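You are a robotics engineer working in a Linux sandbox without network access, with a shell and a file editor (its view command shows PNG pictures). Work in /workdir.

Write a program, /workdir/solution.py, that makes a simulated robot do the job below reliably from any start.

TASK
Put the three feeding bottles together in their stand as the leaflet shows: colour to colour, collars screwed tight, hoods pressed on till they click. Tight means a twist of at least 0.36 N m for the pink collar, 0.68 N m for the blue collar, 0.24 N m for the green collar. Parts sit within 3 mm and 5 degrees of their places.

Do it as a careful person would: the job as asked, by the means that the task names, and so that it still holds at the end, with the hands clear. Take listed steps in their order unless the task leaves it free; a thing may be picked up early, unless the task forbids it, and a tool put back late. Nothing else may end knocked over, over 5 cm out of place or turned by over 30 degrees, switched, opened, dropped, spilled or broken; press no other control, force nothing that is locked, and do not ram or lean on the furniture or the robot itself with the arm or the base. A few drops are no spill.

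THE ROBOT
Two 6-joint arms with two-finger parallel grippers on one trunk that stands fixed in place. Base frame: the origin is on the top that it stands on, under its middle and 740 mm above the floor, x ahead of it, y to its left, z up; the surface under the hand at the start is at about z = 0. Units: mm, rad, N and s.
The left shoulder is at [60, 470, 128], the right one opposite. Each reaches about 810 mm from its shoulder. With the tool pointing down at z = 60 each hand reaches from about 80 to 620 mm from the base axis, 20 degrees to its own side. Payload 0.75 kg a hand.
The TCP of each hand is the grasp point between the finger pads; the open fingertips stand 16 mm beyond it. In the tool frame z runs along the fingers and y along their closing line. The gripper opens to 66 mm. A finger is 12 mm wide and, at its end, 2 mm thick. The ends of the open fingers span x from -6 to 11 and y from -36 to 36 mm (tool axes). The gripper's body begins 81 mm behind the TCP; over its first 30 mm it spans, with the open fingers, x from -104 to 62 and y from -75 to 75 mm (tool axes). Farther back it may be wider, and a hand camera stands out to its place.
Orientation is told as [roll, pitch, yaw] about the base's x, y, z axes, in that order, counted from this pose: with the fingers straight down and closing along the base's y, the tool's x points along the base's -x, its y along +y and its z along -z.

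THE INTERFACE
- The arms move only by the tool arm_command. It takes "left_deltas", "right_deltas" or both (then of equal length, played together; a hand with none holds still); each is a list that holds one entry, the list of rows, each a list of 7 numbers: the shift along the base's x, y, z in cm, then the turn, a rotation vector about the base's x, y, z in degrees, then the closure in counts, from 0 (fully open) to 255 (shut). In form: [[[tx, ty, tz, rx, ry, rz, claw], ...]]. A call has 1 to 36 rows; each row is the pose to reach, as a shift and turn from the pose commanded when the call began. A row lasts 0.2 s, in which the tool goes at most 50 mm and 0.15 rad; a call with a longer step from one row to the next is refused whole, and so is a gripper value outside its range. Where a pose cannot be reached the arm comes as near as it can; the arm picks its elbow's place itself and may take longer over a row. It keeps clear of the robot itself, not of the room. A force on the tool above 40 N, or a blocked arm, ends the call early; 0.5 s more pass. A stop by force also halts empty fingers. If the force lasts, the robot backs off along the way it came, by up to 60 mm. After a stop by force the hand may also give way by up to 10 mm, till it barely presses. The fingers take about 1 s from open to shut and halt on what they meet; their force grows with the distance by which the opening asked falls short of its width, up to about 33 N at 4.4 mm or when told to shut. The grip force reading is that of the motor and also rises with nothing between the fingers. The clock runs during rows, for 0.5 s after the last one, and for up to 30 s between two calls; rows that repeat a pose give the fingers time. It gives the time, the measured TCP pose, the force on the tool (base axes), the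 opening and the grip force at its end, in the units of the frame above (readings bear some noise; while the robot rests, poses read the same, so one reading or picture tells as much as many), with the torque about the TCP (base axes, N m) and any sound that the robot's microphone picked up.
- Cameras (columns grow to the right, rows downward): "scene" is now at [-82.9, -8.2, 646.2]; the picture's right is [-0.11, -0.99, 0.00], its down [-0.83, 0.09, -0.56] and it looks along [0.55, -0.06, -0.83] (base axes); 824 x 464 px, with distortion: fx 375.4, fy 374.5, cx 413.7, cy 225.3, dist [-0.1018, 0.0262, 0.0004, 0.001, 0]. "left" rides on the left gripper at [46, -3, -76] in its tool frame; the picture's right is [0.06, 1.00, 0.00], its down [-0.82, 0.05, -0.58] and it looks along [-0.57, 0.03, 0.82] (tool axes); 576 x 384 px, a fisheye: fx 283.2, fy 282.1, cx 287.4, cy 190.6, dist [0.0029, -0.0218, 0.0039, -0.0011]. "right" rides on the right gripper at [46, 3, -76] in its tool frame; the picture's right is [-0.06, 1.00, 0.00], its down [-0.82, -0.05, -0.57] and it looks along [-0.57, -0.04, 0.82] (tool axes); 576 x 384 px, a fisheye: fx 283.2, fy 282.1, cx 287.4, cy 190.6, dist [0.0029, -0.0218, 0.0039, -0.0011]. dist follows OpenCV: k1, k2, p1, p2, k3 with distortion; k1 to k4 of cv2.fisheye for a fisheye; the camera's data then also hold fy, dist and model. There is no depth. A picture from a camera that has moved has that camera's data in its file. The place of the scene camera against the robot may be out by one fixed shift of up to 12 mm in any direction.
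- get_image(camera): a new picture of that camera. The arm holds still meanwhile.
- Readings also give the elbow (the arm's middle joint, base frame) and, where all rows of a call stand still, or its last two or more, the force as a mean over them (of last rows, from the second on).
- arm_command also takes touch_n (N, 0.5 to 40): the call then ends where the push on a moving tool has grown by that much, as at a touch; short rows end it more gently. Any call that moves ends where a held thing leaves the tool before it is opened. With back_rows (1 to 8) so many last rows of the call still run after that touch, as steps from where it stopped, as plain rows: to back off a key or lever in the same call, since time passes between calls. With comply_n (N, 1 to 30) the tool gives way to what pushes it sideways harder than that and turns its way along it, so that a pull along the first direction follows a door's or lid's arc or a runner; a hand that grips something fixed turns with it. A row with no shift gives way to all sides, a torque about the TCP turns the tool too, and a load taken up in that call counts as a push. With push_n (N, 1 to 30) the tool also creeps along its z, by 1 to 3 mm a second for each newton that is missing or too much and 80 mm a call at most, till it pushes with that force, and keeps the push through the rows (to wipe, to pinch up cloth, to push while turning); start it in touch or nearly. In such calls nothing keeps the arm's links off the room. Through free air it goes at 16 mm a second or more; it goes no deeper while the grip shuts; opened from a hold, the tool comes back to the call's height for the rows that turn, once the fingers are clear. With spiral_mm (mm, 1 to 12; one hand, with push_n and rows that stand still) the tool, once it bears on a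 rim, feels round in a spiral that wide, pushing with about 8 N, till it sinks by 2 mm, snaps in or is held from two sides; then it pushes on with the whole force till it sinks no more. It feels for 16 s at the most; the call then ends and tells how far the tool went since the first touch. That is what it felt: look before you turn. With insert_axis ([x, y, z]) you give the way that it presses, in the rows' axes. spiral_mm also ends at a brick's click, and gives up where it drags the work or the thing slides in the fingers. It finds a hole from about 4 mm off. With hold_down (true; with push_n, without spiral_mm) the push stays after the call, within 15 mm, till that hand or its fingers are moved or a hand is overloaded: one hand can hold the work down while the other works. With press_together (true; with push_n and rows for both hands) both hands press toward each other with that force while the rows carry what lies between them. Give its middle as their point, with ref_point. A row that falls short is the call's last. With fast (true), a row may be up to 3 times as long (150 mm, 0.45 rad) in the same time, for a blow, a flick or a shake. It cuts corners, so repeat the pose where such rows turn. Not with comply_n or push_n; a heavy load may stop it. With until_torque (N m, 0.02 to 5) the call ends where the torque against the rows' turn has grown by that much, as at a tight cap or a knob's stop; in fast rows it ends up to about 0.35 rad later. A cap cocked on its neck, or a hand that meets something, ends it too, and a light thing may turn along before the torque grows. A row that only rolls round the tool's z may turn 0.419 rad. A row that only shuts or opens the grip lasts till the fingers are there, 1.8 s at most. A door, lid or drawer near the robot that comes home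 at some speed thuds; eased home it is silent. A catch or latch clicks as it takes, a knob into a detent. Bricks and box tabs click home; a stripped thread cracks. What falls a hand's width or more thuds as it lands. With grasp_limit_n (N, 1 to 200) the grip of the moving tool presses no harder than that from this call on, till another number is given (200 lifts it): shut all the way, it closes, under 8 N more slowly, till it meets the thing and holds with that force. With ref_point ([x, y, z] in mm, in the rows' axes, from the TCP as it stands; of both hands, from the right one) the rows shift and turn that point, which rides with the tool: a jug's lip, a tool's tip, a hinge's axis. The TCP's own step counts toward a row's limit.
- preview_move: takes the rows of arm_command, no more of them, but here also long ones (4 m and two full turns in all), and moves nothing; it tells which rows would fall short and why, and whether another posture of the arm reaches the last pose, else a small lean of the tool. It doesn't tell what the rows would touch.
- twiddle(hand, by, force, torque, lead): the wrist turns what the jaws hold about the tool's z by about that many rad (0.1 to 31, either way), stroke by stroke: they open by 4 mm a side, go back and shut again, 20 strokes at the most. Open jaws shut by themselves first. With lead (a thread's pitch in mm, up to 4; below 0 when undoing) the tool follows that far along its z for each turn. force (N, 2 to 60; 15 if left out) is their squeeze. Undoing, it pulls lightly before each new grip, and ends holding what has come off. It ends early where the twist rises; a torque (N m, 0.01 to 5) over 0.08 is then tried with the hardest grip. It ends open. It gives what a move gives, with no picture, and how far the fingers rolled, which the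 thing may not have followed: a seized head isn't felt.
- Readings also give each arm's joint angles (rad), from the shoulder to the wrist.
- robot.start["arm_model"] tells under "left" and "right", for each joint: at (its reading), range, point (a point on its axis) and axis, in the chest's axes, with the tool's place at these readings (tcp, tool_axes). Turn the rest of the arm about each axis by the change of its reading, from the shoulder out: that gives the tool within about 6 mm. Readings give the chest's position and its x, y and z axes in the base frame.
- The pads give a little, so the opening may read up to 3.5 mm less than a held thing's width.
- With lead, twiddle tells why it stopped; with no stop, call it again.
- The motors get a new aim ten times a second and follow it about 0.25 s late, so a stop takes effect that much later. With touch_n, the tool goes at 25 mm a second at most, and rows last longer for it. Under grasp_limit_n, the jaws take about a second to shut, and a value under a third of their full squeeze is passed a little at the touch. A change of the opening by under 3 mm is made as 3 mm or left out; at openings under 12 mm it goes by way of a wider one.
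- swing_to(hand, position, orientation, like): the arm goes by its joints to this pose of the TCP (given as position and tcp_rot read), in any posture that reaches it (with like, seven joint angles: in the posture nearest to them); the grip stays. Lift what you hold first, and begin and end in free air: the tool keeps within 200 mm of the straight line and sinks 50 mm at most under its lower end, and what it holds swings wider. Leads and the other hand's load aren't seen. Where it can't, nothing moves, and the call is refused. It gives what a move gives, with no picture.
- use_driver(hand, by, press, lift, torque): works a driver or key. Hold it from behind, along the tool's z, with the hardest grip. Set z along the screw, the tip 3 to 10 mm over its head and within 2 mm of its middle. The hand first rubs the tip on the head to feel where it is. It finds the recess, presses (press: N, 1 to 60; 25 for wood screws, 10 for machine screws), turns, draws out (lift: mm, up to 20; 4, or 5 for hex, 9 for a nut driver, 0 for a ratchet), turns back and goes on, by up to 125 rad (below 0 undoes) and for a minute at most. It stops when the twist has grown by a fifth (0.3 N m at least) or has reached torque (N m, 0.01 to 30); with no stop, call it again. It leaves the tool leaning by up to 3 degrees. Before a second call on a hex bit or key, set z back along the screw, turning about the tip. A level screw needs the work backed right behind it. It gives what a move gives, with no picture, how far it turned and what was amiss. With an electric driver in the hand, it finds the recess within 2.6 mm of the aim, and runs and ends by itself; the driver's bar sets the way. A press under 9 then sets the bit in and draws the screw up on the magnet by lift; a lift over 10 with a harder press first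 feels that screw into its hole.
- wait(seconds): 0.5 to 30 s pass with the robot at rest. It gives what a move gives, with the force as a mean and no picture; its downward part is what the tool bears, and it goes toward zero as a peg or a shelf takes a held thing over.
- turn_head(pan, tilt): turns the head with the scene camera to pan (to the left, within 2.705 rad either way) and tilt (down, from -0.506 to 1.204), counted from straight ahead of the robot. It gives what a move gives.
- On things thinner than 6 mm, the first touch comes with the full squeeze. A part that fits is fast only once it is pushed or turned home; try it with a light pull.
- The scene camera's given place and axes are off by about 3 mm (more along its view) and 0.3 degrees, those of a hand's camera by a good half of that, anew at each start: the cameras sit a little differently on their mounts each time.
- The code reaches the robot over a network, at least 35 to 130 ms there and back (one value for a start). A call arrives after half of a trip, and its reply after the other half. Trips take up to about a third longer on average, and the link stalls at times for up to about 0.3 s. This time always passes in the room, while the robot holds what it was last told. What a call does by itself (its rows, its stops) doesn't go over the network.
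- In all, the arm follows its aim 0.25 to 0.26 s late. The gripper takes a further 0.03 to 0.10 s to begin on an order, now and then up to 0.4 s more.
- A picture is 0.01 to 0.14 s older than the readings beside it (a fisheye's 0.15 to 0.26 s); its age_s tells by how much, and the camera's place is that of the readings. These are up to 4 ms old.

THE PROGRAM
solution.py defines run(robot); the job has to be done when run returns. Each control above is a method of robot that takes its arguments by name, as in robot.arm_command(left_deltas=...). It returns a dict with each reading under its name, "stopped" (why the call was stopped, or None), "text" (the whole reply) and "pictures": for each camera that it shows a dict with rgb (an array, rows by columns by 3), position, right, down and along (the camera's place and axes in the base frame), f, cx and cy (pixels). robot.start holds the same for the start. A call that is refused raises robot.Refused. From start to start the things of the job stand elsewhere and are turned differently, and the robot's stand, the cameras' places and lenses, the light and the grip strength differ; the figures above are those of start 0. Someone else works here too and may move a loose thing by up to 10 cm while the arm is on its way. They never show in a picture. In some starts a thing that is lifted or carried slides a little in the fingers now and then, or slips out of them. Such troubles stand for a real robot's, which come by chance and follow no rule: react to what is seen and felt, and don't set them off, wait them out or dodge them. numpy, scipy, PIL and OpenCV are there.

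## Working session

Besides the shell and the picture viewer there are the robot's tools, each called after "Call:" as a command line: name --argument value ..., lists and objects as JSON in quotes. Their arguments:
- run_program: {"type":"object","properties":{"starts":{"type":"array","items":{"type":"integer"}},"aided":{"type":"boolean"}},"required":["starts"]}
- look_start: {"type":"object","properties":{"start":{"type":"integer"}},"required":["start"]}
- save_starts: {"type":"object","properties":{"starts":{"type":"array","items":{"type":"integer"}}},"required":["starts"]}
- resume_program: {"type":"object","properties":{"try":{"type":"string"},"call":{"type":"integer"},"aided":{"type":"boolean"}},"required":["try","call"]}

Start 0 reads:
clock: 0.0
left_position: [315.4, 160.0, 247.0]
left_tcp_rot: [0.016, 0.014, -0.003]
left_force: [-1.1, -0.7, -0.1]
left_ft_torque: [0.02, 0.02, -0.01]
left_width: 65.9
left_grip_force: 0.1
left_joint angles: [0.881, 0.164, 0.0, 1.299, 0.0, 1.7, 0.878]
left_elbow: [129.1, 387.0, 413.8]
right_position: [318.1, -152.6, 271.7]
right_tcp_rot: [-0.016, 0.014, 0.007]
right_force: [0.1, -0.1, -0.2]
right_ft_torque: [0.02, -0.03, 0.03]
right_width: 65.9
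right_grip_force: 0.0
right_joint angles: [0.887, 0.208, 0.0, 1.154, 0.002, 1.801, 0.88]
right_elbow: [135.9, -377.0, 408.8]
chest position: [0.1, -0.2, 128.0]
chest axes: [[1.0, -0.0002, 0.0], [0.0002, 1.0, 0.0], [0.0, 0.0, 1.0]]
head pan, tilt: [-0.106, 0.979]
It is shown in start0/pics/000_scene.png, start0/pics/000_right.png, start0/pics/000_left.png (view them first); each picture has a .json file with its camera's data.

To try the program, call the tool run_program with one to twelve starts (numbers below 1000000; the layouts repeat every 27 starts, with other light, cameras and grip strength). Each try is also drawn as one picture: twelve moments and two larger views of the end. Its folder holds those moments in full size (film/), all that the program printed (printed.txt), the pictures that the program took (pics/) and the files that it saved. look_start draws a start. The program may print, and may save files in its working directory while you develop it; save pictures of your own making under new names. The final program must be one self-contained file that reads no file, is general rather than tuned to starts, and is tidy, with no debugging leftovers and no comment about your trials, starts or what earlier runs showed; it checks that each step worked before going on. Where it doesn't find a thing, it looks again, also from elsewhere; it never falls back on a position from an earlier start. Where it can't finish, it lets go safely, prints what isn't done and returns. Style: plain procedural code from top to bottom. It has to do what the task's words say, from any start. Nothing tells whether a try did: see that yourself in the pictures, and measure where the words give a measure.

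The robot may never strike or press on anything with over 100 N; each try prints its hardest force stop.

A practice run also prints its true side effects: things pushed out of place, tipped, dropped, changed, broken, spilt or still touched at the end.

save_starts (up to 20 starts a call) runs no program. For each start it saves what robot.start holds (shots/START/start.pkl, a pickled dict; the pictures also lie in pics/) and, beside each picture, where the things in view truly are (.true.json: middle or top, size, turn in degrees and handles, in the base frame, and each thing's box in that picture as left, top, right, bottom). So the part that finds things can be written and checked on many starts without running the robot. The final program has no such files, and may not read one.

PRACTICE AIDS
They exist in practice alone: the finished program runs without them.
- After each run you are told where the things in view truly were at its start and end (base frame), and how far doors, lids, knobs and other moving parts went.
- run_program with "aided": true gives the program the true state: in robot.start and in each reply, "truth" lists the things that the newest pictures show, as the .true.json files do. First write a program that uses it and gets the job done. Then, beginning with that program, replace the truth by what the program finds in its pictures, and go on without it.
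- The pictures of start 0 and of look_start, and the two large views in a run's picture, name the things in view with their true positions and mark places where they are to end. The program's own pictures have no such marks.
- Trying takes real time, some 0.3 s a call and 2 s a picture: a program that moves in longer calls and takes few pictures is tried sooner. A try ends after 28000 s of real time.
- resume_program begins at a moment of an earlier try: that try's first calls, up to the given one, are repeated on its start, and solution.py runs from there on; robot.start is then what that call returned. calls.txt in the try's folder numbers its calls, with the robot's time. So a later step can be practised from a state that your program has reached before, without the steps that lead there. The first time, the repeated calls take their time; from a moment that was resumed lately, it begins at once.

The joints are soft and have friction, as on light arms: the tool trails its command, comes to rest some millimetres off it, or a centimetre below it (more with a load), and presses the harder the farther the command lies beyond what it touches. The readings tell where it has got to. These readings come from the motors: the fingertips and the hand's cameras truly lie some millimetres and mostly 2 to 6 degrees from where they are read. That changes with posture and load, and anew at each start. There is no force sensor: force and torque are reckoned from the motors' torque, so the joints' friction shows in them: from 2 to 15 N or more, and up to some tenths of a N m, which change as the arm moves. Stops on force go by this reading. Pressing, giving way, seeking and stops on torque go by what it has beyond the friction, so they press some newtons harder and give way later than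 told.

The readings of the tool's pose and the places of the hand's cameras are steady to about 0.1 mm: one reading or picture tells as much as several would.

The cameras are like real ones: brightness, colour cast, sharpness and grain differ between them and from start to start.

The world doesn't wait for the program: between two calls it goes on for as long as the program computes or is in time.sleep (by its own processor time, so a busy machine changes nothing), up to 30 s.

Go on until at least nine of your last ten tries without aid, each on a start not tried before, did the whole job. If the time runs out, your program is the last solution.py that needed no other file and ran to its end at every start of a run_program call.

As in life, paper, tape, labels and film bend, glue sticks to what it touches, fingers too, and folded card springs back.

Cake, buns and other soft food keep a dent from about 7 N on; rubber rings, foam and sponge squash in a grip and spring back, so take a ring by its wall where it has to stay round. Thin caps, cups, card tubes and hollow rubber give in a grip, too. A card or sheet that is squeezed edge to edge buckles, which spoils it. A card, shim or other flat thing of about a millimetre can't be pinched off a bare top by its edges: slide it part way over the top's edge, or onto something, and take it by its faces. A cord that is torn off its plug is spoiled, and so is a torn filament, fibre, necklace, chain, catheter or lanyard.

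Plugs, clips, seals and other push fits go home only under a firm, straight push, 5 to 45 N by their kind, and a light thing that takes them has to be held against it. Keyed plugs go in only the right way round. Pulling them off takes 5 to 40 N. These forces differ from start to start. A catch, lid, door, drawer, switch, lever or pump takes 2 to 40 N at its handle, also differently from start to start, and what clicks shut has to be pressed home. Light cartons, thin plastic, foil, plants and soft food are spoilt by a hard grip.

```bash
cd /workdir; ls -laR . | head -50; nproc; free -g; python3 -c "import cv2, scipy, numpy; print(cv2.__version__, scipy.__version__, numpy.__version__)"; cat start0/pics/*.json
```

```text
.:
total 16
drwxr-xr-x  4 agent agent 4096 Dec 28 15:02 .
drwxr-xr-x 22 root  root  4096 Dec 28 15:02 ..
drwxr-xr-x  2 agent agent 4096 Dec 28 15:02 pics
drwxr-xr-x  3 agent agent 4096 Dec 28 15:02 start0

./pics:
total 8
drwxr-xr-x 2 agent agent 4096 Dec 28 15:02 .
drwxr-xr-x 4 agent agent 4096 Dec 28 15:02 ..

./start0:
total 12
drwxr-xr-x 3 agent agent 4096 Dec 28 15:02 .
drwxr-xr-x 4 agent agent 4096 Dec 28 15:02 ..
drwxr-xr-x 2 agent agent 4096 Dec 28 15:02 pics

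./start0/pics:
total 1108
drwxr-xr-x 2 agent agent   4096 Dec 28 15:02 .
drwxr-xr-x 3 agent agent   4096 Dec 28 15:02 ..
-rw-r--r-- 1 agent agent    269 Jan  1  1970 000_left.json
-rw-r--r-- 1 agent agent 309467 Jan  1  1970 000_left.png
-rw-r--r-- 1 agent agent    275 Jan  1  1970 000_right.json
-rw-r--r-- 1 agent agent 279997 Jan  1  1970 000_right.png
-rw-r--r-- 1 agent agent    271 Jan  1  1970 000_scene.json
-rw-r--r-- 1 agent agent 516887 Jan  1  1970 000_scene.png
2
               total        used        free      shared  buff/cache   available
Mem:               3           0           3           0           0           3
Swap:              0           0           0
4.12.0 1.16.1 2.3.5
{"position": [269.9, 155.3, 323.3], "right": [-0.057, 0.9982, 0.0165], "down": [0.8242, 0.0378, 0.565], "along": [0.5633, 0.0458, -0.825], "f": 283.2, "cx": 287.4, "cy": 190.6, "fy": 282.1, "dist": [0.0029, -0.0218, 0.0039, -0.0011], "model": "fisheye", "age_s": 0.206}{"position": [272.2, -148.6, 348.7], "right": [0.0517, 0.9985, -0.0178], "down": [0.8252, -0.0326, 0.5639], "along": [0.5625, -0.0438, -0.8257], "f": 283.2, "cx": 287.4, "cy": 190.6, "fy": 282.1, "dist": [0.0029, -0.0218, 0.0039, -0.0011], "model": "fisheye", "age_s": 0.213}{"position": [-82.9, -8.2, 646.2], "right": [-0.1065, -0.9943, 0.0], "down": [-0.8257, 0.0885, -0.5571], "along": [0.5539, -0.0594, -0.8304], "f": 375.4, "cx": 413.7, "cy": 225.3, "fy": 374.5, "dist": [-0.1018, 0.0262, 0.0004, 0.001, 0], "model": "radial", "age_s": 0.04}
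```

View /workdir/start0/pics/000_scene.png

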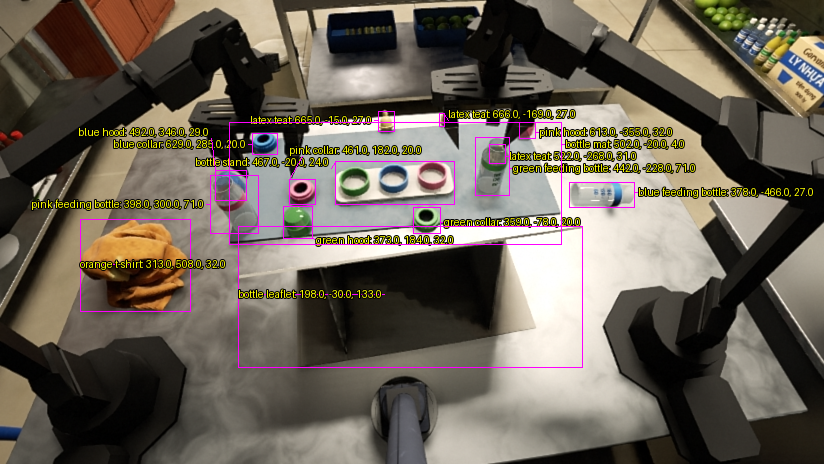

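View /workdir/start0/pics/000_right.png

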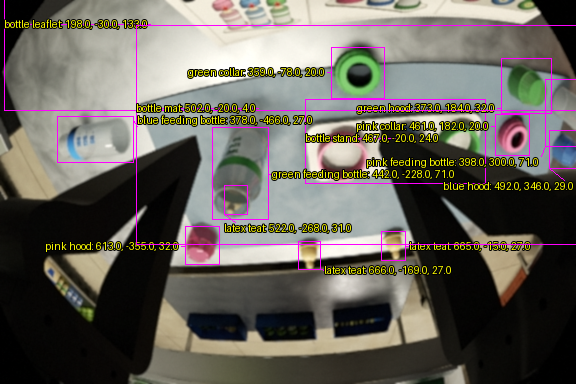

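View /workdir/start0/pics/000_left.png

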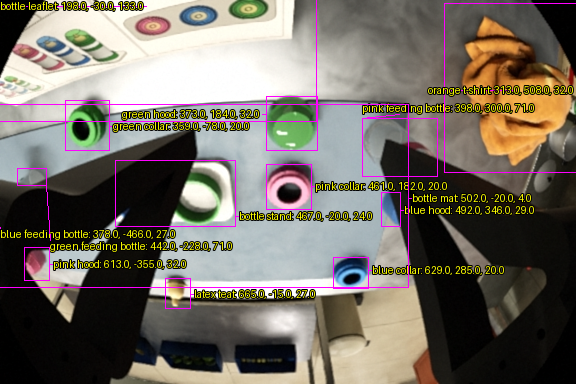

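Call:
save_starts --starts '[0,1,2,3,4,5,6,7,8,9,10,11,12,13]'

```text
shots/0: start.pkl, pics/000_scene.true.json, pics/000_right.true.json, pics/000_left.true.json
shots/1: start.pkl, pics/000_scene.true.json, pics/000_right.true.json, pics/000_left.true.json
shots/2: start.pkl, pics/000_scene.true.json, pics/000_right.true.json, pics/000_left.true.json
shots/3: start.pkl, pics/000_scene.true.json, pics/000_right.true.json, pics/000_left.true.json
shots/4: start.pkl, pics/000_scene.true.json, pics/000_right.true.json, pics/000_left.true.json
shots/5: start.pkl, pics/000_scene.true.json, pics/000_right.true.json, pics/000_left.true.json
shots/6: start.pkl, pics/000_scene.true.json, pics/000_right.true.json, pics/000_left.true.json
shots/7: start.pkl, pics/000_scene.true.json, pics/000_right.true.json, pics/000_left.true.json
shots/8: start.pkl, pics/000_scene.true.json, pics/000_right.true.json, pics/000_left.true.json
shots/9: start.pkl, pics/000_scene.true.json, pics/000_right.true.json, pics/000_left.true.json
shots/10: start.pkl, pics/000_scene.true.json, pics/000_right.true.json, pics/000_left.true.json
shots/11: start.pkl, pics/000_scene.true.json, pics/000_right.true.json, pics/000_left.true.json
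shots/12: start.pkl, pics/000_scene.true.json, pics/000_right.true.json, pics/000_left.true.json
shots/13: start.pkl, pics/000_scene.true.json, pics/000_right.true.json, pics/000_left.true.json
```

Call:
save_starts --starts '[14,15,16,17,18,19,20,21,22,23,24,25,26]'

```text
shots/14: start.pkl, pics/000_scene.true.json, pics/000_right.true.json, pics/000_left.true.json
shots/15: start.pkl, pics/000_scene.true.json, pics/000_right.true.json, pics/000_left.true.json
shots/16: start.pkl, pics/000_scene.true.json, pics/000_right.true.json, pics/000_left.true.json
shots/17: start.pkl, pics/000_scene.true.json, pics/000_right.true.json, pics/000_left.true.json
shots/18: start.pkl, pics/000_scene.true.json, pics/000_right.true.json, pics/000_left.true.json
shots/19: start.pkl, pics/000_scene.true.json, pics/000_right.true.json, pics/000_left.true.json
shots/20: start.pkl, pics/000_scene.true.json, pics/000_right.true.json, pics/000_left.true.json
shots/21: start.pkl, pics/000_scene.true.json, pics/000_right.true.json, pics/000_left.true.json
shots/22: start.pkl, pics/000_scene.true.json, pics/000_right.true.json, pics/000_left.true.json
shots/23: start.pkl, pics/000_scene.true.json, pics/000_right.true.json, pics/000_left.true.json
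shots/24: start.pkl, pics/000_scene.true.json, pics/000_right.true.json, pics/000_left.true.json
shots/25: start.pkl, pics/000_scene.true.json, pics/000_right.true.json, pics/000_left.true.json
shots/26: start.pkl, pics/000_scene.true.json, pics/000_right.true.json, pics/000_left.true.json
```

```bash
cd /workdir; ls -R shots/0; cat shots/0/pics/000_scene.true.json; python3 -c "
import pickle,pprint
s=pickle.load(open('shots/0/start.pkl','rb'))
for k,v in s.items():
    if k=='pictures':
        for c,p in v.items(): print(c,{a:(b if a!='rgb' else b.shape) for a,b in p.items()})
    else: print(k, ':', v)
"
```

```text
shots/0:
pics
start.pkl

shots/0/pics:
000_left.json
000_left.png
000_left.true.json
000_right.json
000_right.png
000_right.true.json
000_scene.json
000_scene.png
000_scene.true.json
{"time_s": 0.0, "things": [{"name": "bottle stand", "centre": [467.0, -20.0, 24.0], "size": [260.0, 90.0, 32.0], "yaw": 90.0, "tilt": 0, "foot_top_z": [8.0, 40.0], "box": [335, 161, 454, 204]}, {"name": "pink feeding bottle", "centre": [398.0, 300.0, 71.0], "size": [54.0, 54.0, 125.0], "yaw": 147.0, "tilt": 0, "foot_top_z": [8.0, 133.0], "box": [210, 175, 258, 233]}, {"name": "latex teat", "centre": [522.0, -268.0, 31.0], "size": [41.0, 41.0, 46.0], "yaw": 8.0, "tilt": 0, "foot_top_z": [8.0, 54.0], "box": [489, 144, 505, 163]}, {"name": "blue feeding bottle", "centre": [378.0, -466.0, 27.0], "size": [54.0, 54.0, 125.0], "yaw": 174.0, "tilt": 90, "foot_top_z": [-11.0, 64.0], "box": [569, 182, 634, 207]}, {"name": "latex teat", "centre": [666.0, -169.0, 27.0], "size": [41.0, 41.0, 46.0], "yaw": -10.0, "tilt": 23, "foot_top_z": [-3.0, 57.0], "box": [439, 113, 444, 126]}, {"name": "green feeding bottle", "centre": [442.0, -228.0, 71.0], "size": [54.0, 54.0, 125.0], "yaw": -77.0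, "tilt": 0, "foot_top_z": [8.0, 133.0], "box": [475, 137, 509, 195]}, {"name": "latex teat", "centre": [665.0, -15.0, 27.0], "size": [41.0, 41.0, 46.0], "yaw": 117.0, "tilt": 27, "foot_top_z": [-6.0, 60.0], "box": [378, 111, 394, 131]}, {"name": "pink collar", "centre": [461.0, 182.0, 20.0], "size": [56.0, 56.0, 23.0], "yaw": -168.0, "tilt": 0, "foot_top_z": [8.0, 31.0], "box": [289, 179, 315, 204]}, {"name": "pink hood", "centre": [613.0, -355.0, 32.0], "size": [54.0, 54.0, 48.0], "yaw": 48.0, "tilt": 0, "foot_top_z": [8.0, 57.0], "box": [519, 122, 535, 138]}, {"name": "blue collar", "centre": [629.0, 285.0, 20.0], "size": [56.0, 56.0, 23.0], "yaw": 0.0, "tilt": 0, "foot_top_z": [8.0, 31.0], "box": [252, 133, 277, 154]}, {"name": "blue hood", "centre": [492.0, 346.0, 29.0], "size": [54.0, 54.0, 48.0], "yaw": 138.0, "tilt": 12, "foot_top_z": [-2.0, 61.0], "box": [215, 170, 246, 200]}, {"name": "green collar", "centre": [359.0, -78.0, 20.0], "size": [56.0, 56.0, 23.0], "yaw": 104.0, "tilt": 0, "foot_top_z": [8.0, 31.0], "box": [413, 207, 440, 233]}, {"name": "green hood", "centre": [373.0, 184.0, 32.0], "size": [54.0, 54.0, 48.0], "yaw": 49.0, "tilt": 0, "foot_top_z": [8.0, 57.0], "box": [283, 206, 312, 238]}, {"name": "bottle leaflet", "centre": [198.0, -30.0, 133.0], "size": [420.0, 193.0, 265.0], "yaw": 93.0, "tilt": 0, "foot_top_z": [0.0, 265.0], "box": [238, 226, 582, 367]}, {"name": "bottle mat", "centre": [502.0, -20.0, 4.0], "size": [700.0, 300.0, 8.0], "yaw": 90.0, "tilt": 0, "foot_top_z": [0.0, 8.0], "box": [229, 122, 561, 244]}, {"name": "orange t-shirt", "centre": [313.0, 508.0, 32.0], "corners": [[430.0, 555.0, 8.0], [348.0, 607.0, 2.0], [213.0, 437.0, 4.0], [262.0, 407.0, 4.0]], "top_z": 111.0, "own_corners": [[317.0, 429.0, 1.0], [309.0, 501.0, 1.0], [411.0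, 557.0, 1.0], [236.0, 453.0, 1.0]], "lies_open": 0.2, "neck": [336.0, 592.0, 5.0], "box": [80, 219, 190, 311]}]}stopped : None
text : clock: 0.0
left_position: [315.4, 160.0, 247.0]
left_tcp_rot: [0.016, 0.014, -0.003]
left_force: [-1.1, -0.7, -0.1]
left_ft_torque: [0.02, 0.02, -0.01]
left_width: 65.9
left_grip_force: 0.1
left_joint angles: [0.881, 0.164, 0.0, 1.299, 0.0, 1.7, 0.878]
left_elbow: [129.1, 387.0, 413.8]
right_position: [318.1, -152.6, 271.7]
right_tcp_rot: [-0.016, 0.014, 0.007]
right_force: [0.1, -0.1, -0.2]
right_ft_torque: [0.02, -0.03, 0.03]
right_width: 65.9
right_grip_force: 0.0
right_joint angles: [0.887, 0.208, 0.0, 1.154, 0.002, 1.801, 0.88]
right_elbow: [135.9, -377.0, 408.8]
chest position: [0.1, -0.2, 128.0]
chest axes: [[1.0, -0.0002, 0.0], [0.0002, 1.0, 0.0], [0.0, 0.0, 1.0]]
head pan, tilt: [-0.106, 0.979]
clock : 0.0
left_position : [315.4, 160.0, 247.0]
left_tcp_rot : [0.016, 0.014, -0.003]
left_force : [-1.1, -0.7, -0.1]
left_ft_torque : [0.02, 0.02, -0.01]
left_width : 65.9
left_grip_force : 0.1
left_joint angles : [0.881, 0.164, 0.0, 1.299, 0.0, 1.7, 0.878]
left_elbow : [129.1, 387.0, 413.8]
right_position : [318.1, -152.6, 271.7]
right_tcp_rot : [-0.016, 0.014, 0.007]
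right_force : [0.1, -0.1, -0.2]
right_ft_torque : [0.02, -0.03, 0.03]
right_width : 65.9
right_grip_force : 0.0
right_joint angles : [0.887, 0.208, 0.0, 1.154, 0.002, 1.801, 0.88]
right_elbow : [135.9, -377.0, 408.8]
chest position : [0.1, -0.2, 128.0]
chest axes : [[1.0, -0.0002, 0.0], [0.0002, 1.0, 0.0], [0.0, 0.0, 1.0]]
head pan, tilt : [-0.106, 0.979]
scene {'position': array([-82.9,  -8.2, 646.2]), 'right': array([-0.1065, -0.9943,  0.    ]), 'down': array([-0.8257,  0.0885, -0.5571]), 'along': array([ 0.5539, -0.0594, -0.8304]), 'f': 375.4, 'cx': 413.7, 'cy': 225.3, 'fy': 374.5, 'dist': array([-0.1018,  0.0262,  0.0004,  0.001 ,  0.    ]), 'model': 'radial', 'age_s': 0.04, 'rgb': (464, 824, 3)}
right {'position': array([ 272.2, -148.6,  348.7]), 'right': array([ 0.0517,  0.9985, -0.0178]), 'down': array([ 0.8252, -0.0326,  0.5639]), 'along': array([ 0.5625, -0.0438, -0.8257]), 'f': 283.2, 'cx': 287.4, 'cy': 190.6, 'fy': 282.1, 'dist': array([ 0.0029, -0.0218,  0.0039, -0.0011]), 'model': 'fisheye', 'age_s': 0.213, 'rgb': (384, 576, 3)}
left {'position': array([269.9, 155.3, 323.3]), 'right': array([-0.057 ,  0.9982,  0.0165]), 'down': array([0.8242, 0.0378, 0.565 ]), 'along': array([ 0.5633,  0.0458, -0.825 ]), 'f': 283.2, 'cx': 287.4, 'cy': 190.6, 'fy': 282.1, 'dist': array([ 0.0029, -0.0218,  0.0039, -0.0011]), 'model': 'fisheye', 'age_s': 0.206, 'rgb': (384, 576, 3)}
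arm_model : {'left': {'at': [0.88174, 0.16371, 0.0, 1.29887, 0.00052, 1.7003, 0.8772], 'range': [[-3.05433, 3.05433], [-1.81514, 1.22173], [0.0, 0.0], [0.03491, 3.10669], [-3.05433, 3.05433], [-1.8326, 2.19911], [-3.05433, 3.05433]], 'point': [[60.0, 470.0, -48.0], [60.0, 470.0, 0.0], [60.0, 470.0, 0.0], [128.5, 386.9, 286.3], [254.9, 233.4, 307.9], [318.1, 156.7, 318.7], [316.6, 158.4, 214.0]], 'axis': [[0.0, 0.0, -1.0], [0.7718, 0.6358, 0.0], [0.0, 0.0, 0.0], [0.7718, 0.6358, 0.0], [-0.6321, 0.7673, -0.108], [0.7719, 0.6358, -0.0004], [0.0139, -0.0162, 0.9998]], 'slides': [False, False, False, False, False, False, False], 'tcp': [315.4, 159.9, 119.0], 'tool_axes': [[-0.9999, 0.0037, 0.0132], [0.0039, 0.9999, 0.0161], [-0.0131, 0.0162, -0.9998]]}, 'right': {'at': [0.88733, 0.20787, 0.0, 1.15436, 0.0014, 1.80188, 0.88017], 'range': [[-3.05433, 3.05433], [-1.81514, 1.22173], [0.0, 0.0], [0.03491, 3.10669], [-3.05433, 3.05433], [-1.8326, 2.19911], [-3.05433, 3.05433]], 'point': [[60.0, -470.0, -48.0], [60.0, -470.0, 0.0], [60.0, -470.0, 0.0], [135.9, -376.8, 281.3], [259.4, -225.1, 322.7], [321.2, -149.2, 343.4], [319.6, -151.0, 238.7]], 'axis': [[0.0, 0.0, 1.0], [-0.7754, 0.6314, 0.0], [0.0, 0.0, 0.0], [-0.7754, 0.6314, 0.0], [0.6177, 0.7586, 0.2071], [-0.7756, 0.6312, 0.0014], [-0.0153, -0.0165, -0.9997]], 'slides': [False, False, False, False, False, False, False], 'tcp': [318.2, -152.5, 143.7], 'tool_axes': [[-0.9999, -0.0067, 0.0146], [-0.0069, 0.9998, -0.0164], [-0.0145, -0.0165, -0.9998]]}}
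```

```bash
cd /workdir; python3 -c "
import json
for s in range(27):
    print('--- start',s)
    seen={}
    for c in ['scene','left','right']:
        for t in json.load(open(f'shots/{s}/pics/000_{c}.true.json'))['things']:
            key=(t['name'],tuple(t.get('centre',[0])))
            seen.setdefault(key,t)
    for (n,c),t in sorted(seen.items()):
        print('  %-24s'%n,[int(v) for v in c],'yaw',t.get('yaw'),'tilt',t.get('tilt'), t.get('size') if ('bottle' not in n and 'hood' not in n and 'collar' not in n and 'teat' not in n) or s<2 else '')
" > layouts.txt; head -150 layouts.txt
```

```text
--- start 0
  blue collar              [629, 285, 20] yaw 0.0 tilt 0 [56.0, 56.0, 23.0]
  blue feeding bottle      [378, -466, 27] yaw 174.0 tilt 90 [54.0, 54.0, 125.0]
  blue hood                [492, 346, 29] yaw 138.0 tilt 12 [54.0, 54.0, 48.0]
  bottle leaflet           [198, -30, 133] yaw 93.0 tilt 0 [420.0, 193.0, 265.0]
  bottle mat               [502, -20, 4] yaw 90.0 tilt 0 [700.0, 300.0, 8.0]
  bottle stand             [467, -20, 24] yaw 90.0 tilt 0 [260.0, 90.0, 32.0]
  green collar             [359, -78, 20] yaw 104.0 tilt 0 [56.0, 56.0, 23.0]
  green feeding bottle     [442, -228, 71] yaw -77.0 tilt 0 [54.0, 54.0, 125.0]
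  green hood               [373, 184, 32] yaw 49.0 tilt 0 [54.0, 54.0, 48.0]
  latex teat               [522, -268, 31] yaw 8.0 tilt 0 [41.0, 41.0, 46.0]
  latex teat               [665, -15, 27] yaw 117.0 tilt 27 [41.0, 41.0, 46.0]
  latex teat               [666, -169, 27] yaw -10.0 tilt 23 [41.0, 41.0, 46.0]
  orange t-shirt           [313, 508, 32] yaw None tilt None None
  pink collar              [461, 182, 20] yaw -168.0 tilt 0 [56.0, 56.0, 23.0]
  pink feeding bottle      [398, 300, 71] yaw 147.0 tilt 0 [54.0, 54.0, 125.0]
  pink hood                [613, -355, 32] yaw 48.0 tilt 0 [54.0, 54.0, 48.0]
--- start 1
  blue collar              [590, 234, 20] yaw -14.0 tilt 0 [56.0, 56.0, 23.0]
  blue feeding bottle      [407, -334, 71] yaw 141.0 tilt 0 [54.0, 54.0, 125.0]
  blue hood                [499, 294, 32] yaw 37.0 tilt 0 [54.0, 54.0, 48.0]
  bottle leaflet           [195, -86, 133] yaw 95.0 tilt 0 [420.0, 193.0, 265.0]
  bottle mat               [510, -25, 4] yaw 91.0 tilt 0 [700.0, 300.0, 8.0]
  bottle stand             [475, -26, 24] yaw 91.0 tilt 0 [260.0, 90.0, 32.0]
  green collar             [659, -62, 20] yaw -101.0 tilt 0 [56.0, 56.0, 23.0]
  green feeding bottle     [457, -214, 71] yaw -133.0 tilt 0 [54.0, 54.0, 125.0]
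  green hood               [434, 154, 32] yaw -75.0 tilt 0 [54.0, 54.0, 48.0]
  latex teat               [388, -49, 31] yaw -163.0 tilt 0 [41.0, 41.0, 46.0]
  latex teat               [614, -263, 31] yaw 91.0 tilt 0 [41.0, 41.0, 46.0]
  latex teat               [621, -200, 31] yaw -45.0 tilt 0 [41.0, 41.0, 46.0]
  pink collar              [623, 65, 20] yaw -42.0 tilt 0 [56.0, 56.0, 23.0]
  pink feeding bottle      [414, 263, 71] yaw 91.0 tilt 0 [54.0, 54.0, 125.0]
  pink hood                [565, -389, 30] yaw -21.0 tilt 12 [54.0, 54.0, 48.0]
--- start 2
  blue collar              [623, 316, 20] yaw 52.0 tilt 0 
  blue feeding bottle      [519, -469, 27] yaw -1.0 tilt 90 
  blue hood                [509, 297, 32] yaw 128.0 tilt 0 
  bottle leaflet           [201, 72, 133] yaw 92.0 tilt 0 
  bottle mat               [502, -20, 4] yaw 90.0 tilt 0 
  bottle stand             [467, -20, 24] yaw 90.0 tilt 0 
  green collar             [559, -208, 20] yaw -82.0 tilt 0 
  green feeding bottle     [468, -196, 71] yaw -4.0 tilt 0 
  green hood               [452, 198, 32] yaw 97.0 tilt 0 
  latex teat               [339, -292, 27] yaw -146.0 tilt 29 
  latex teat               [356, 87, 31] yaw 85.0 tilt 0 
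  latex teat               [666, -71, 27] yaw 53.0 tilt 24 
  orange t-shirt           [313, 508, 32] yaw None tilt None None
  pink collar              [365, -5, 20] yaw 76.0 tilt 0 
  pink feeding bottle      [410, 426, 27] yaw -7.0 tilt 90 
  pink hood                [515, -286, 32] yaw 93.0 tilt 0 
--- start 3
  blue collar              [640, 237, 20] yaw -160.0 tilt 0 
  blue feeding bottle      [424, -463, 27] yaw 2.0 tilt 90 
  blue hood                [482, 313, 32] yaw 88.0 tilt 0 
  bottle leaflet           [196, -7, 133] yaw 90.0 tilt 0 
  bottle mat               [502, -20, 4] yaw 90.0 tilt 0 
  bottle stand             [467, -20, 24] yaw 90.0 tilt 0 
  green collar             [526, -239, 20] yaw -94.0 tilt 0 
  green feeding bottle     [392, -240, 71] yaw -97.0 tilt 0 
  green hood               [358, 21, 32] yaw -27.0 tilt 0 
  latex teat               [374, 96, 31] yaw 11.0 tilt 0 
  latex teat               [602, -260, 31] yaw 90.0 tilt 0 
  latex teat               [638, 101, 31] yaw 106.0 tilt 0 
  pink collar              [378, 169, 20] yaw 156.0 tilt 0 
  pink feeding bottle      [412, 270, 71] yaw 90.0 tilt 0 
  pink hood                [539, -392, 29] yaw -53.0 tilt 10 
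--- start 4
  blue collar              [659, 175, 18] yaw -71.0 tilt 14 
  blue feeding bottle      [377, -463, 71] yaw -136.0 tilt 0 
  blue hood                [543, 228, 32] yaw -2.0 tilt 0 
  bottle leaflet           [194, -102, 133] yaw 92.0 tilt 0 
  bottle mat               [502, -120, 4] yaw 90.0 tilt 0 
  bottle stand             [467, -120, 24] yaw 90.0 tilt 0 
  green collar             [359, -222, 20] yaw 66.0 tilt 0 
  green feeding bottle     [618, -111, 71] yaw 127.0 tilt 0 
  green hood               [367, -43, 32] yaw 100.0 tilt 0 
  latex teat               [571, -233, 31] yaw -63.0 tilt 0 
  latex teat               [602, -360, 31] yaw 90.0 tilt 0 
  latex teat               [670, -190, 26] yaw -66.0 tilt 18 
  orange t-shirt           [313, 408, 32] yaw None tilt None None
  pink collar              [606, 24, 20] yaw 5.0 tilt 0 
  pink feeding bottle      [444, 156, 71] yaw -129.0 tilt 0 
  pink hood                [494, -418, 32] yaw -124.0 tilt 0 
--- start 5
  blue collar              [397, 124, 20] yaw -127.0 tilt 0 
  blue feeding bottle      [506, -388, 71] yaw -79.0 tilt 0 
  blue hood                [507, 170, 32] yaw 90.0 tilt 0 
  bottle leaflet           [201, -130, 133] yaw 89.0 tilt 0 
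  bottle mat               [502, -120, 4] yaw 90.0 tilt 0 
  bottle stand             [477, -137, 24] yaw -20.0 tilt 0 
  green collar             [668, -217, 17] yaw -99.0 tilt 11 
  green feeding bottle     [362, -285, 71] yaw 139.0 tilt 0 
  green hood               [363, 35, 32] yaw 52.0 tilt 0 
  latex teat               [576, -4, 31] yaw 128.0 tilt 0 
  latex teat               [578, -268, 31] yaw 19.0 tilt 0 
  latex teat               [602, -360, 31] yaw 90.0 tilt 0 
  orange t-shirt           [313, 408, 32] yaw None tilt None None
  pink collar              [669, -102, 16] yaw -128.0 tilt 11 
  pink feeding bottle      [448, 296, 63] yaw -70.0 tilt 0 
  pink hood                [566, -530, 24] yaw -11.0 tilt 0 
--- start 6
  blue collar              [597, 278, 20] yaw -108.0 tilt 0 
  blue feeding bottle      [609, -337, 71] yaw -145.0 tilt 0 
  blue hood                [401, 356, 28] yaw -115.0 tilt 9 
  bottle leaflet           [205, -54, 133] yaw 87.0 tilt 0 
  bottle mat               [502, -21, 4] yaw 89.0 tilt 0 
  bottle stand             [467, -20, 24] yaw 89.0 tilt 0 
  green collar             [363, -64, 20] yaw -107.0 tilt 0 
  green feeding bottle     [465, -235, 71] yaw -95.0 tilt 0 
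  green hood               [448, 182, 32] yaw 8.0 tilt 0 
  latex teat               [361, -177, 31] yaw -31.0 tilt 0 
  latex teat               [599, -262, 31] yaw 89.0 tilt 0 
  latex teat               [667, 158, 27] yaw 81.0 tilt 29 
  orange t-shirt           [313, 508, 32] yaw None tilt None None
  pink collar              [367, 79, 20] yaw 155.0 tilt 0 
  pink feeding bottle      [415, 270, 71] yaw 89.0 tilt 0 
  pink hood                [374, -384, 30] yaw -3.0 tilt 12 
--- start 7
  blue collar              [581, 291, 20] yaw -9.0 tilt 0 
  blue feeding bottle      [379, -289, 71] yaw 11.0 tilt 0 
  blue hood                [501, 304, 32] yaw -109.0 tilt 0 
  bottle leaflet           [197, -10, 133] yaw 89.0 tilt 0 
  bottle mat               [502, -20, 4] yaw 90.0 tilt 0 
  bottle stand             [467, -20, 24] yaw 90.0 tilt 0 
  green collar             [364, -48, 20] yaw -129.0 tilt 0 
  green feeding bottle     [432, -195, 71] yaw 166.0 tilt 0 
  green hood               [369, 188, 32] yaw 46.0 tilt 0 
  latex teat               [510, -269, 31] yaw -141.0 tilt 0 
  latex teat               [623, -242, 31] yaw 12.0 tilt 0 
  latex teat               [671, 164, 26] yaw 62.0 tilt 17 
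  orange t-shirt           [313, 508, 32] yaw None tilt None None
  pink collar              [675, 81, 16] yaw -53.0 tilt 9 
  pink feeding bottle      [412, 270, 71] yaw 90.0 tilt 0 
  pink hood                [507, -378, 31] yaw 179.0 tilt 16 
--- start 8
  blue collar              [633, 161, 20] yaw 178.0 tilt 0 
  blue feeding bottle      [370, -372, 71] yaw -31.0 tilt 0 
  blue hood                [422, 223, 32] yaw -81.0 tilt 0 
  bottle leaflet           [200, -38, 133] yaw 96.0 tilt 0 
  bottle mat               [506, -72, 4] yaw 89.0 tilt 0 
  bottle stand             [471, -71, 24] yaw 89.0 tilt 0 
  green collar             [673, -30, 17] yaw -66.0 tilt 11 
  green feeding bottle     [515, -246, 71] yaw -100.0 tilt 0 
  green hood               [371, -33, 32] yaw -24.0 tilt 0 
  latex teat               [384, -168, 31] yaw 5.0 tilt 0 
  latex teat               [561, 45, 31] yaw 29.0 tilt 0 
  latex teat               [603, -313, 31] yaw 89.0 tilt 0 
  orange t-shirt           [313, 458, 32] yaw None tilt None None
  pink collar              [453, 132, 20] yaw -38.0 tilt 0 
  pink feeding bottle      [520, 375, 27] yaw -9.0 tilt 90 
```

```bash
cd /workdir; mkdir -p v; python3 -c "
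import cv2,numpy as np
for g in range(5):
    ims=[]
    for s in range(g*6,min(27,g*6+6)):
        im=cv2.imread(f'shots/{s}/pics/000_scene.png')
        cv2.putText(im,str(s),(10,30),0,1,(0,0,255),2)
        ims.append(im)
    while len(ims)<6: ims.append(ims[0]*0)
    cv2.imwrite(f'v/scenes{g}.png',np.vstack([np.hstack(ims[i:i+2]) for i in (0,2,4)]))
"
```

```text
(no output)
```

View /workdir/v/scenes0.png

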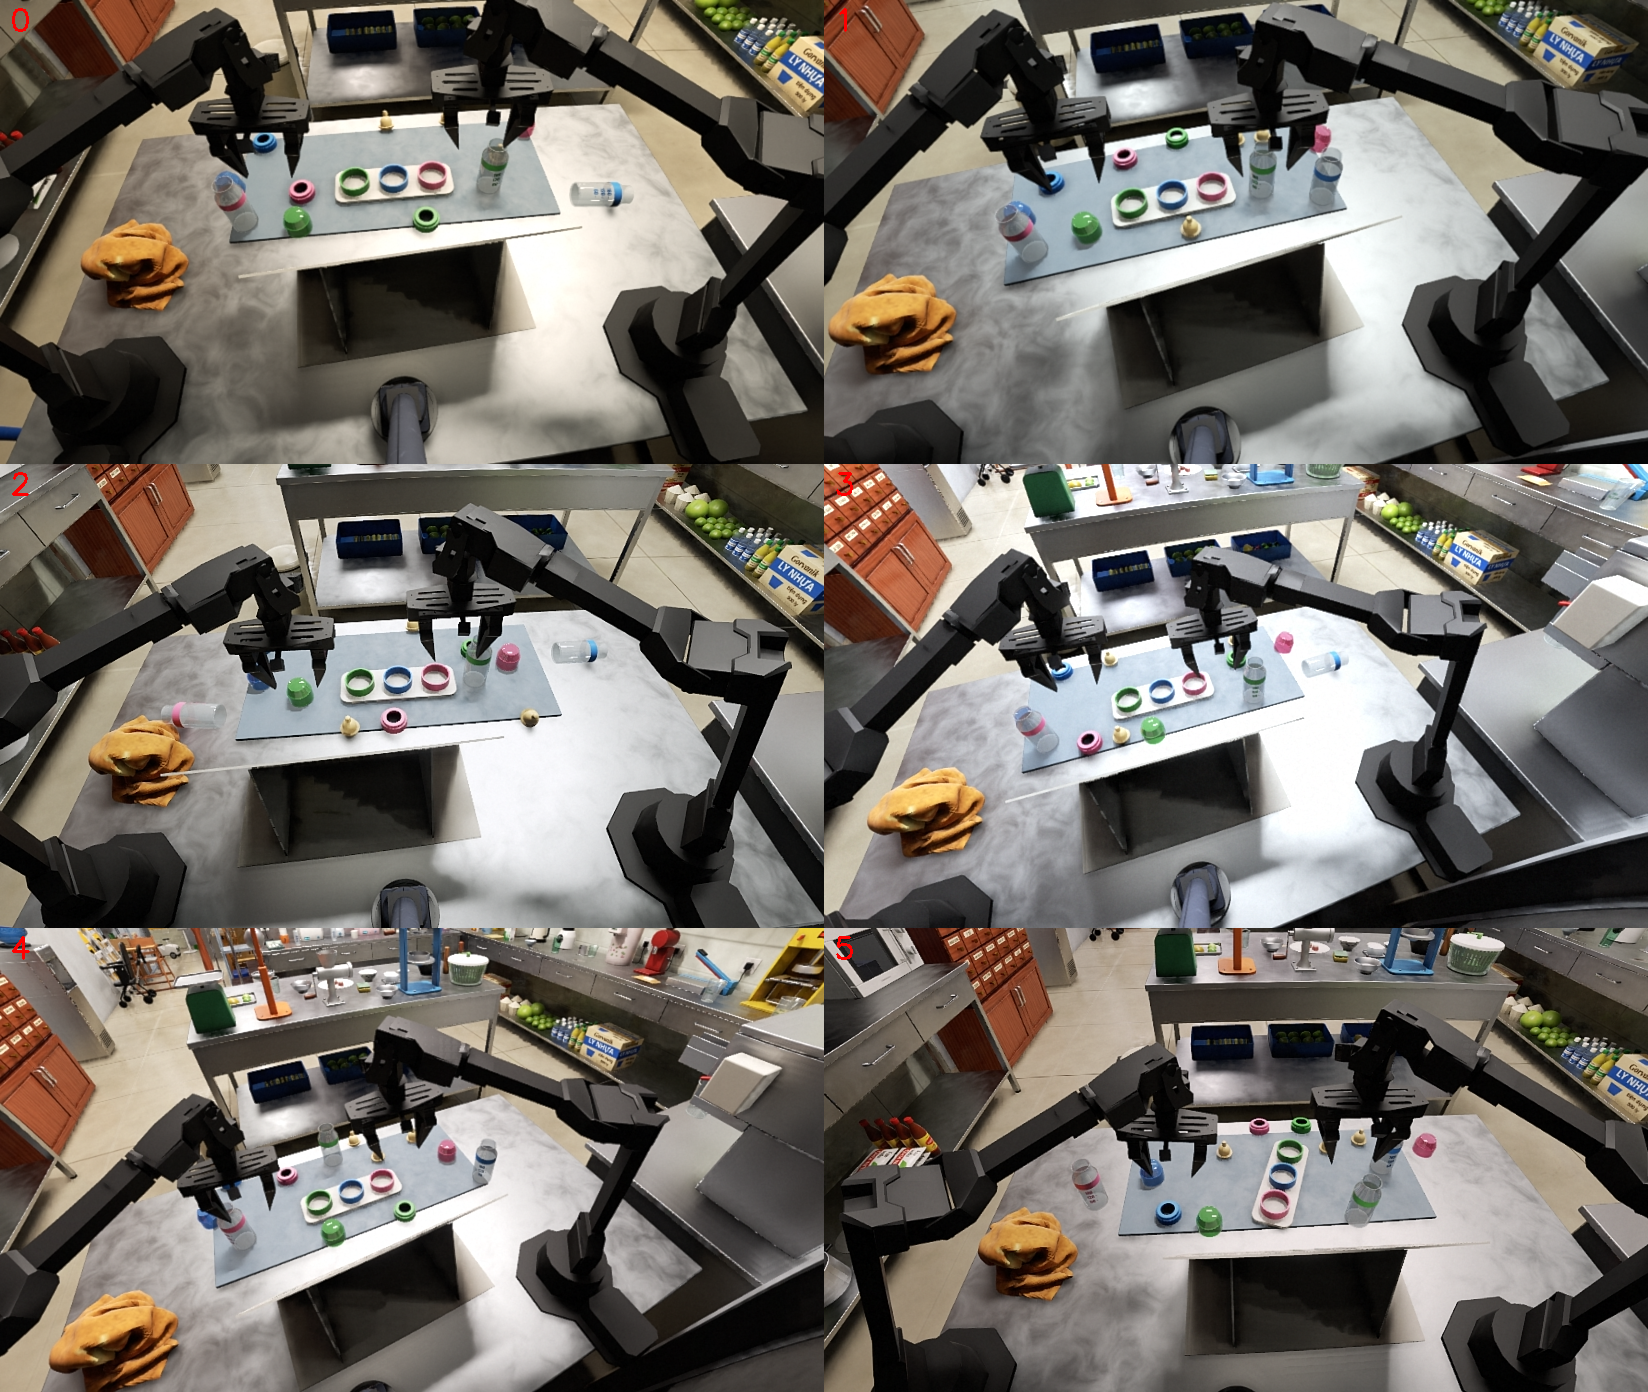

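```bash
cd /workdir; python3 -c "
import json
ab={'pink feeding bottle':'Bp','blue feeding bottle':'Bb','green feeding bottle':'Bg','pink collar':'Cp','blue collar':'Cb','green collar':'Cg','pink hood':'Hp','blue hood':'Hb','green hood':'Hg','latex teat':'T','bottle stand':'S','bottle leaflet':'L','bottle mat':'M','orange t-shirt':'shirt'}
for s in range(27):
    seen={}
    for c in ['scene','left','right']:
        for t in json.load(open(f'shots/{s}/pics/000_{c}.true.json'))['things']:
            key=(ab.get(t['name'],t['name']),tuple(t.get('centre',[0])))
            seen.setdefault(key,t)
    out=[]
    for (n,c),t in sorted(seen.items()):
        e=''
        if n in 'SLM': e=' y%d'%t['yaw']
        if t.get('tilt'): e=' z%d t%d/%d'%(c[2],t['tilt'],t['yaw'])
        elif n[0] in 'BCHT' and t['foot_top_z'][0]!=8: e=' f%d'%t['foot_top_z'][0]
        if n=='shirt': continue
        out.append('%s(%d,%d%s)'%(n,c[0],c[1],e))
    print(s,' '.join(out))
"
```

```text
0 Bb(378,-466 z27 t90/174) Bg(442,-228) Bp(398,300) Cb(629,285) Cg(359,-78) Cp(461,182) Hb(492,346 z29 t12/138) Hg(373,184) Hp(613,-355) L(198,-30 y93) M(502,-20 y90) S(467,-20 y90) T(522,-268) T(665,-15 z27 t27/117) T(666,-169 z27 t23/-10)
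1 Bb(407,-334) Bg(457,-214) Bp(414,263) Cb(590,234) Cg(659,-62) Cp(623,65) Hb(499,294) Hg(434,154) Hp(565,-389 z30 t12/-21) L(195,-86 y95) M(510,-25 y91) S(475,-26 y91) T(388,-49) T(614,-263) T(621,-200)
2 Bb(519,-469 z27 t90/-1) Bg(468,-196) Bp(410,426 z27 t90/-7) Cb(623,316) Cg(559,-208) Cp(365,-5) Hb(509,297) Hg(452,198) Hp(515,-286) L(201,72 y92) M(502,-20 y90) S(467,-20 y90) T(339,-292 z27 t29/-146) T(356,87) T(666,-71 z27 t24/53)
3 Bb(424,-463 z27 t90/2) Bg(392,-240) Bp(412,270) Cb(640,237) Cg(526,-239) Cp(378,169) Hb(482,313) Hg(358,21) Hp(539,-392 z29 t10/-53) L(196,-7 y90) M(502,-20 y90) S(467,-20 y90) T(374,96) T(602,-260) T(638,101)
4 Bb(377,-463) Bg(618,-111) Bp(444,156) Cb(659,175 z18 t14/-71) Cg(359,-222) Cp(606,24) Hb(543,228) Hg(367,-43) Hp(494,-418) L(194,-102 y92) M(502,-120 y90) S(467,-120 y90) T(571,-233) T(602,-360) T(670,-190 z26 t18/-66)
5 Bb(506,-388) Bg(362,-285) Bp(448,296 f0) Cb(397,124) Cg(668,-217 z17 t11/-99) Cp(669,-102 z16 t11/-128) Hb(507,170) Hg(363,35) Hp(566,-530 f0) L(201,-130 y89) M(502,-120 y90) S(477,-137 y-20) T(576,-4) T(578,-268) T(602,-360)
6 Bb(609,-337) Bg(465,-235) Bp(415,270) Cb(597,278) Cg(363,-64) Cp(367,79) Hb(401,356 z28 t9/-115) Hg(448,182) Hp(374,-384 z30 t12/-3) L(205,-54 y87) M(502,-21 y89) S(467,-20 y89) T(361,-177) T(599,-262) T(667,158 z27 t29/81)
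7 Bb(379,-289) Bg(432,-195) Bp(412,270) Cb(581,291) Cg(364,-48) Cp(675,81 z16 t9/-53) Hb(501,304) Hg(369,188) Hp(507,-378 z31 t16/179) L(197,-10 y89) M(502,-20 y90) S(467,-20 y90) T(510,-269) T(623,-242) T(671,164 z26 t17/62)
8 Bb(370,-372) Bg(515,-246) Bp(520,375 z27 t90/-9) Cb(633,161) Cg(673,-30 z17 t11/-66) Cp(453,132) Hb(422,223) Hg(371,-33) Hp(555,-391) L(200,-38 y96) M(506,-72 y89) S(471,-71 y89) T(384,-168) T(561,45) T(603,-313)
9 Bb(436,-279) Bg(657,8) Bp(420,426 z27 t90/175) Cb(641,273) Cg(682,-80 z16 t10/-89) Cp(478,168) Hb(489,271) Hg(362,169) Hp(431,-395 z29 t10/-143) L(197,-69 y88) M(510,-24 y90) S(475,-24 y90) T(385,64) T(414,-195) T(610,-264)
10 Bb(420,-371) Bg(362,-264) Bp(405,276) Cb(549,211) Cg(437,-46) Cp(635,-18) Hb(531,303 z29 t10/18) Hg(620,99) Hp(567,-443 z29 t10/-146) L(203,-17 y92) M(502,-70 y90) S(470,-152 y-1) T(383,50) T(602,-310) T(673,-298 f0)
11 Bb(375,-433 f0) Bg(520,-251) Bp(442,259) Cb(649,213) Cg(670,28 z16 t10/-92) Cp(514,142) Hb(536,339 z31 t16/60) Hg(367,131) Hp(510,-384 z30 t13/-116) L(210,-22 y88) M(502,-20 y90) S(462,-67 y173) T(602,-260) T(670,-241 z24 t4/-178) T(680,-124 f0)
12 Bb(459,-322) Bg(425,-233) Bp(412,270) Cb(638,298) Cg(633,-84) Cp(622,21) Hb(490,288) Hg(360,109) Hp(559,-327) L(203,2 y91) M(502,-20 y90) S(467,-20 y90) T(353,-148) T(545,208) T(602,-260)
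13 Bb(366,-360) Bg(646,-167) Bp(403,389 z27 t90/5) Cb(592,283 z19 t17/-104) Cg(665,-83 z17 t12/91) Cp(619,0) Hb(440,206) Hg(373,86) Hp(459,-416) L(209,-145 y91) M(502,-70 y90) S(467,-70 y90) T(353,-91) T(602,-310) T(675,155 f0)
14 Bb(574,-367) Bg(369,-201) Bp(402,290) Cb(607,339 z18 t13/166) Cg(459,-233) Cp(621,-26) Hb(489,310) Hg(646,191) Hp(462,-416 f0) L(205,91 y98) M(502,-20 y90) S(445,33 y97) T(553,205) T(602,-260) T(678,-177 f0)
15 Bb(397,-466) Bg(453,-306) Bp(409,214) Cb(653,184) Cg(655,-45) Cp(488,97) Hb(526,248 z29 t11/-78) Hg(364,-172) Hp(513,-483 z30 t14/171) L(199,-120 y95) M(507,-122 y90) S(472,-122 y90) T(578,37) T(609,-361) T(652,-162)
16 Bb(377,-423 f0) Bg(382,-249) Bp(424,312) Cb(633,284) Cg(661,-65 z17 t13/2) Cp(500,158) Hb(541,275) Hg(367,135) Hp(588,-384 z30 t12/-65) L(193,9 y97) M(500,-19 y90) S(465,-19 y90) T(378,-124) T(601,-259) T(647,16)
17 Bb(434,-467 z27 t90/178) Bg(369,-115) Bp(480,273) Cb(668,258 z17 t11/-48) Cg(541,-216) Cp(655,53 z19 t17/-163) Hb(523,378 f0) Hg(376,181) Hp(506,-287) L(205,-36 y88) M(502,-20 y90) S(467,-20 y90) T(375,95) T(602,-260) T(620,-80)
18 Bb(475,-336) Bg(640,-88) Bp(409,340 f0) Cb(639,235) Cg(491,-246) Cp(677,138 z16 t9/6) Hb(465,207) Hg(364,102) Hp(620,-399) L(211,34 y90) M(502,-70 y90) S(467,-70 y90) T(564,-314) T(569,-217) T(617,38)
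19 Bb(426,-437 f0) Bg(355,61) Bp(502,440 z27 t90/-176) Cb(595,334 z19 t16/112) Cg(507,-215) Cp(650,-4) Hb(490,268) Hg(355,175) Hp(464,-286) L(195,35 y86) M(502,-20 y90) S(467,-20 y90) T(366,-120) T(582,207) T(602,-260)
20 Bb(395,-364) Bg(369,-128) Bp(412,270) Cb(594,293) Cg(457,-245) Cp(507,175) Hb(493,298) Hg(373,-30) Hp(541,-431 f0) L(199,-36 y83) M(502,-20 y90) S(467,-20 y90) T(602,-260) T(641,62) T(649,-51)
21 Bb(381,-472 z27 t90/0) Bg(448,-187) Bp(415,287) Cb(600,275) Cg(554,-172) Cp(507,175) Hb(513,309) Hg(381,176) Hp(523,-338) L(197,-40 y92) M(502,-20 y90) S(458,3 y15) T(602,-260) T(636,-114) T(637,17)
22 Bb(413,-502 z27 t90/5) Bg(642,-157) Bp(509,314 f0) Cb(381,279 z19 t16/-6) Cg(634,-5) Cp(505,112) Hb(519,223) Hg(374,105) Hp(496,-438 z29 t10/-36) L(200,-30 y95) M(504,-66 y88) S(469,-65 y88) T(376,-49) T(596,-309) T(666,-274 z26 t17/141)
23 Bb(378,-474 f0) Bg(429,-297) Bp(412,220) Cb(569,256) Cg(523,-260) Cp(507,125) Hb(435,304 z28 t10/-150) Hg(370,124) Hp(516,-428 z31 t17/166) L(203,-68 y87) M(502,-70 y90) S(432,-67 y-68) T(602,-310) T(666,-245 z27 t23/61) T(670,-19 z26 t18/-176)
24 Bb(438,-344) Bg(514,-260) Bp(483,215) Cb(648,250) Cg(359,-186) Cp(642,63) Hb(402,298 z29 t11/175) Hg(362,39) Hp(562,-388) L(198,18 y88) M(502,-70 y90) S(467,-70 y90) T(594,-198) T(602,-310) T(670,-70 z26 t18/-5)
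25 Bb(266,-345 z27 t90/-93) Bg(519,-219) Bp(425,419 z27 t90/-179) Cb(607,309) Cg(667,-172 z17 t13/-147) Cp(683,56 z16 t9/-81) Hb(530,273) Hg(380,114) Hp(533,-381 z31 t16/38) L(198,-7 y91) M(509,-23 y89) S(474,-23 y89) T(378,-221) T(606,-264) T(676,205 z27 t22/170)
26 Bb(368,-341) Bg(357,-153) Bp(398,275) Cb(492,231) Cg(510,-215) Cp(619,-56) Hb(500,382 f0) Hg(673,107 z29 t11/87) Hp(505,-390 z29 t11/156) L(198,-35 y90) M(504,-20 y90) S(469,-21 y90) T(378,182) T(605,-260) T(671,-168 z26 t19/53)
```

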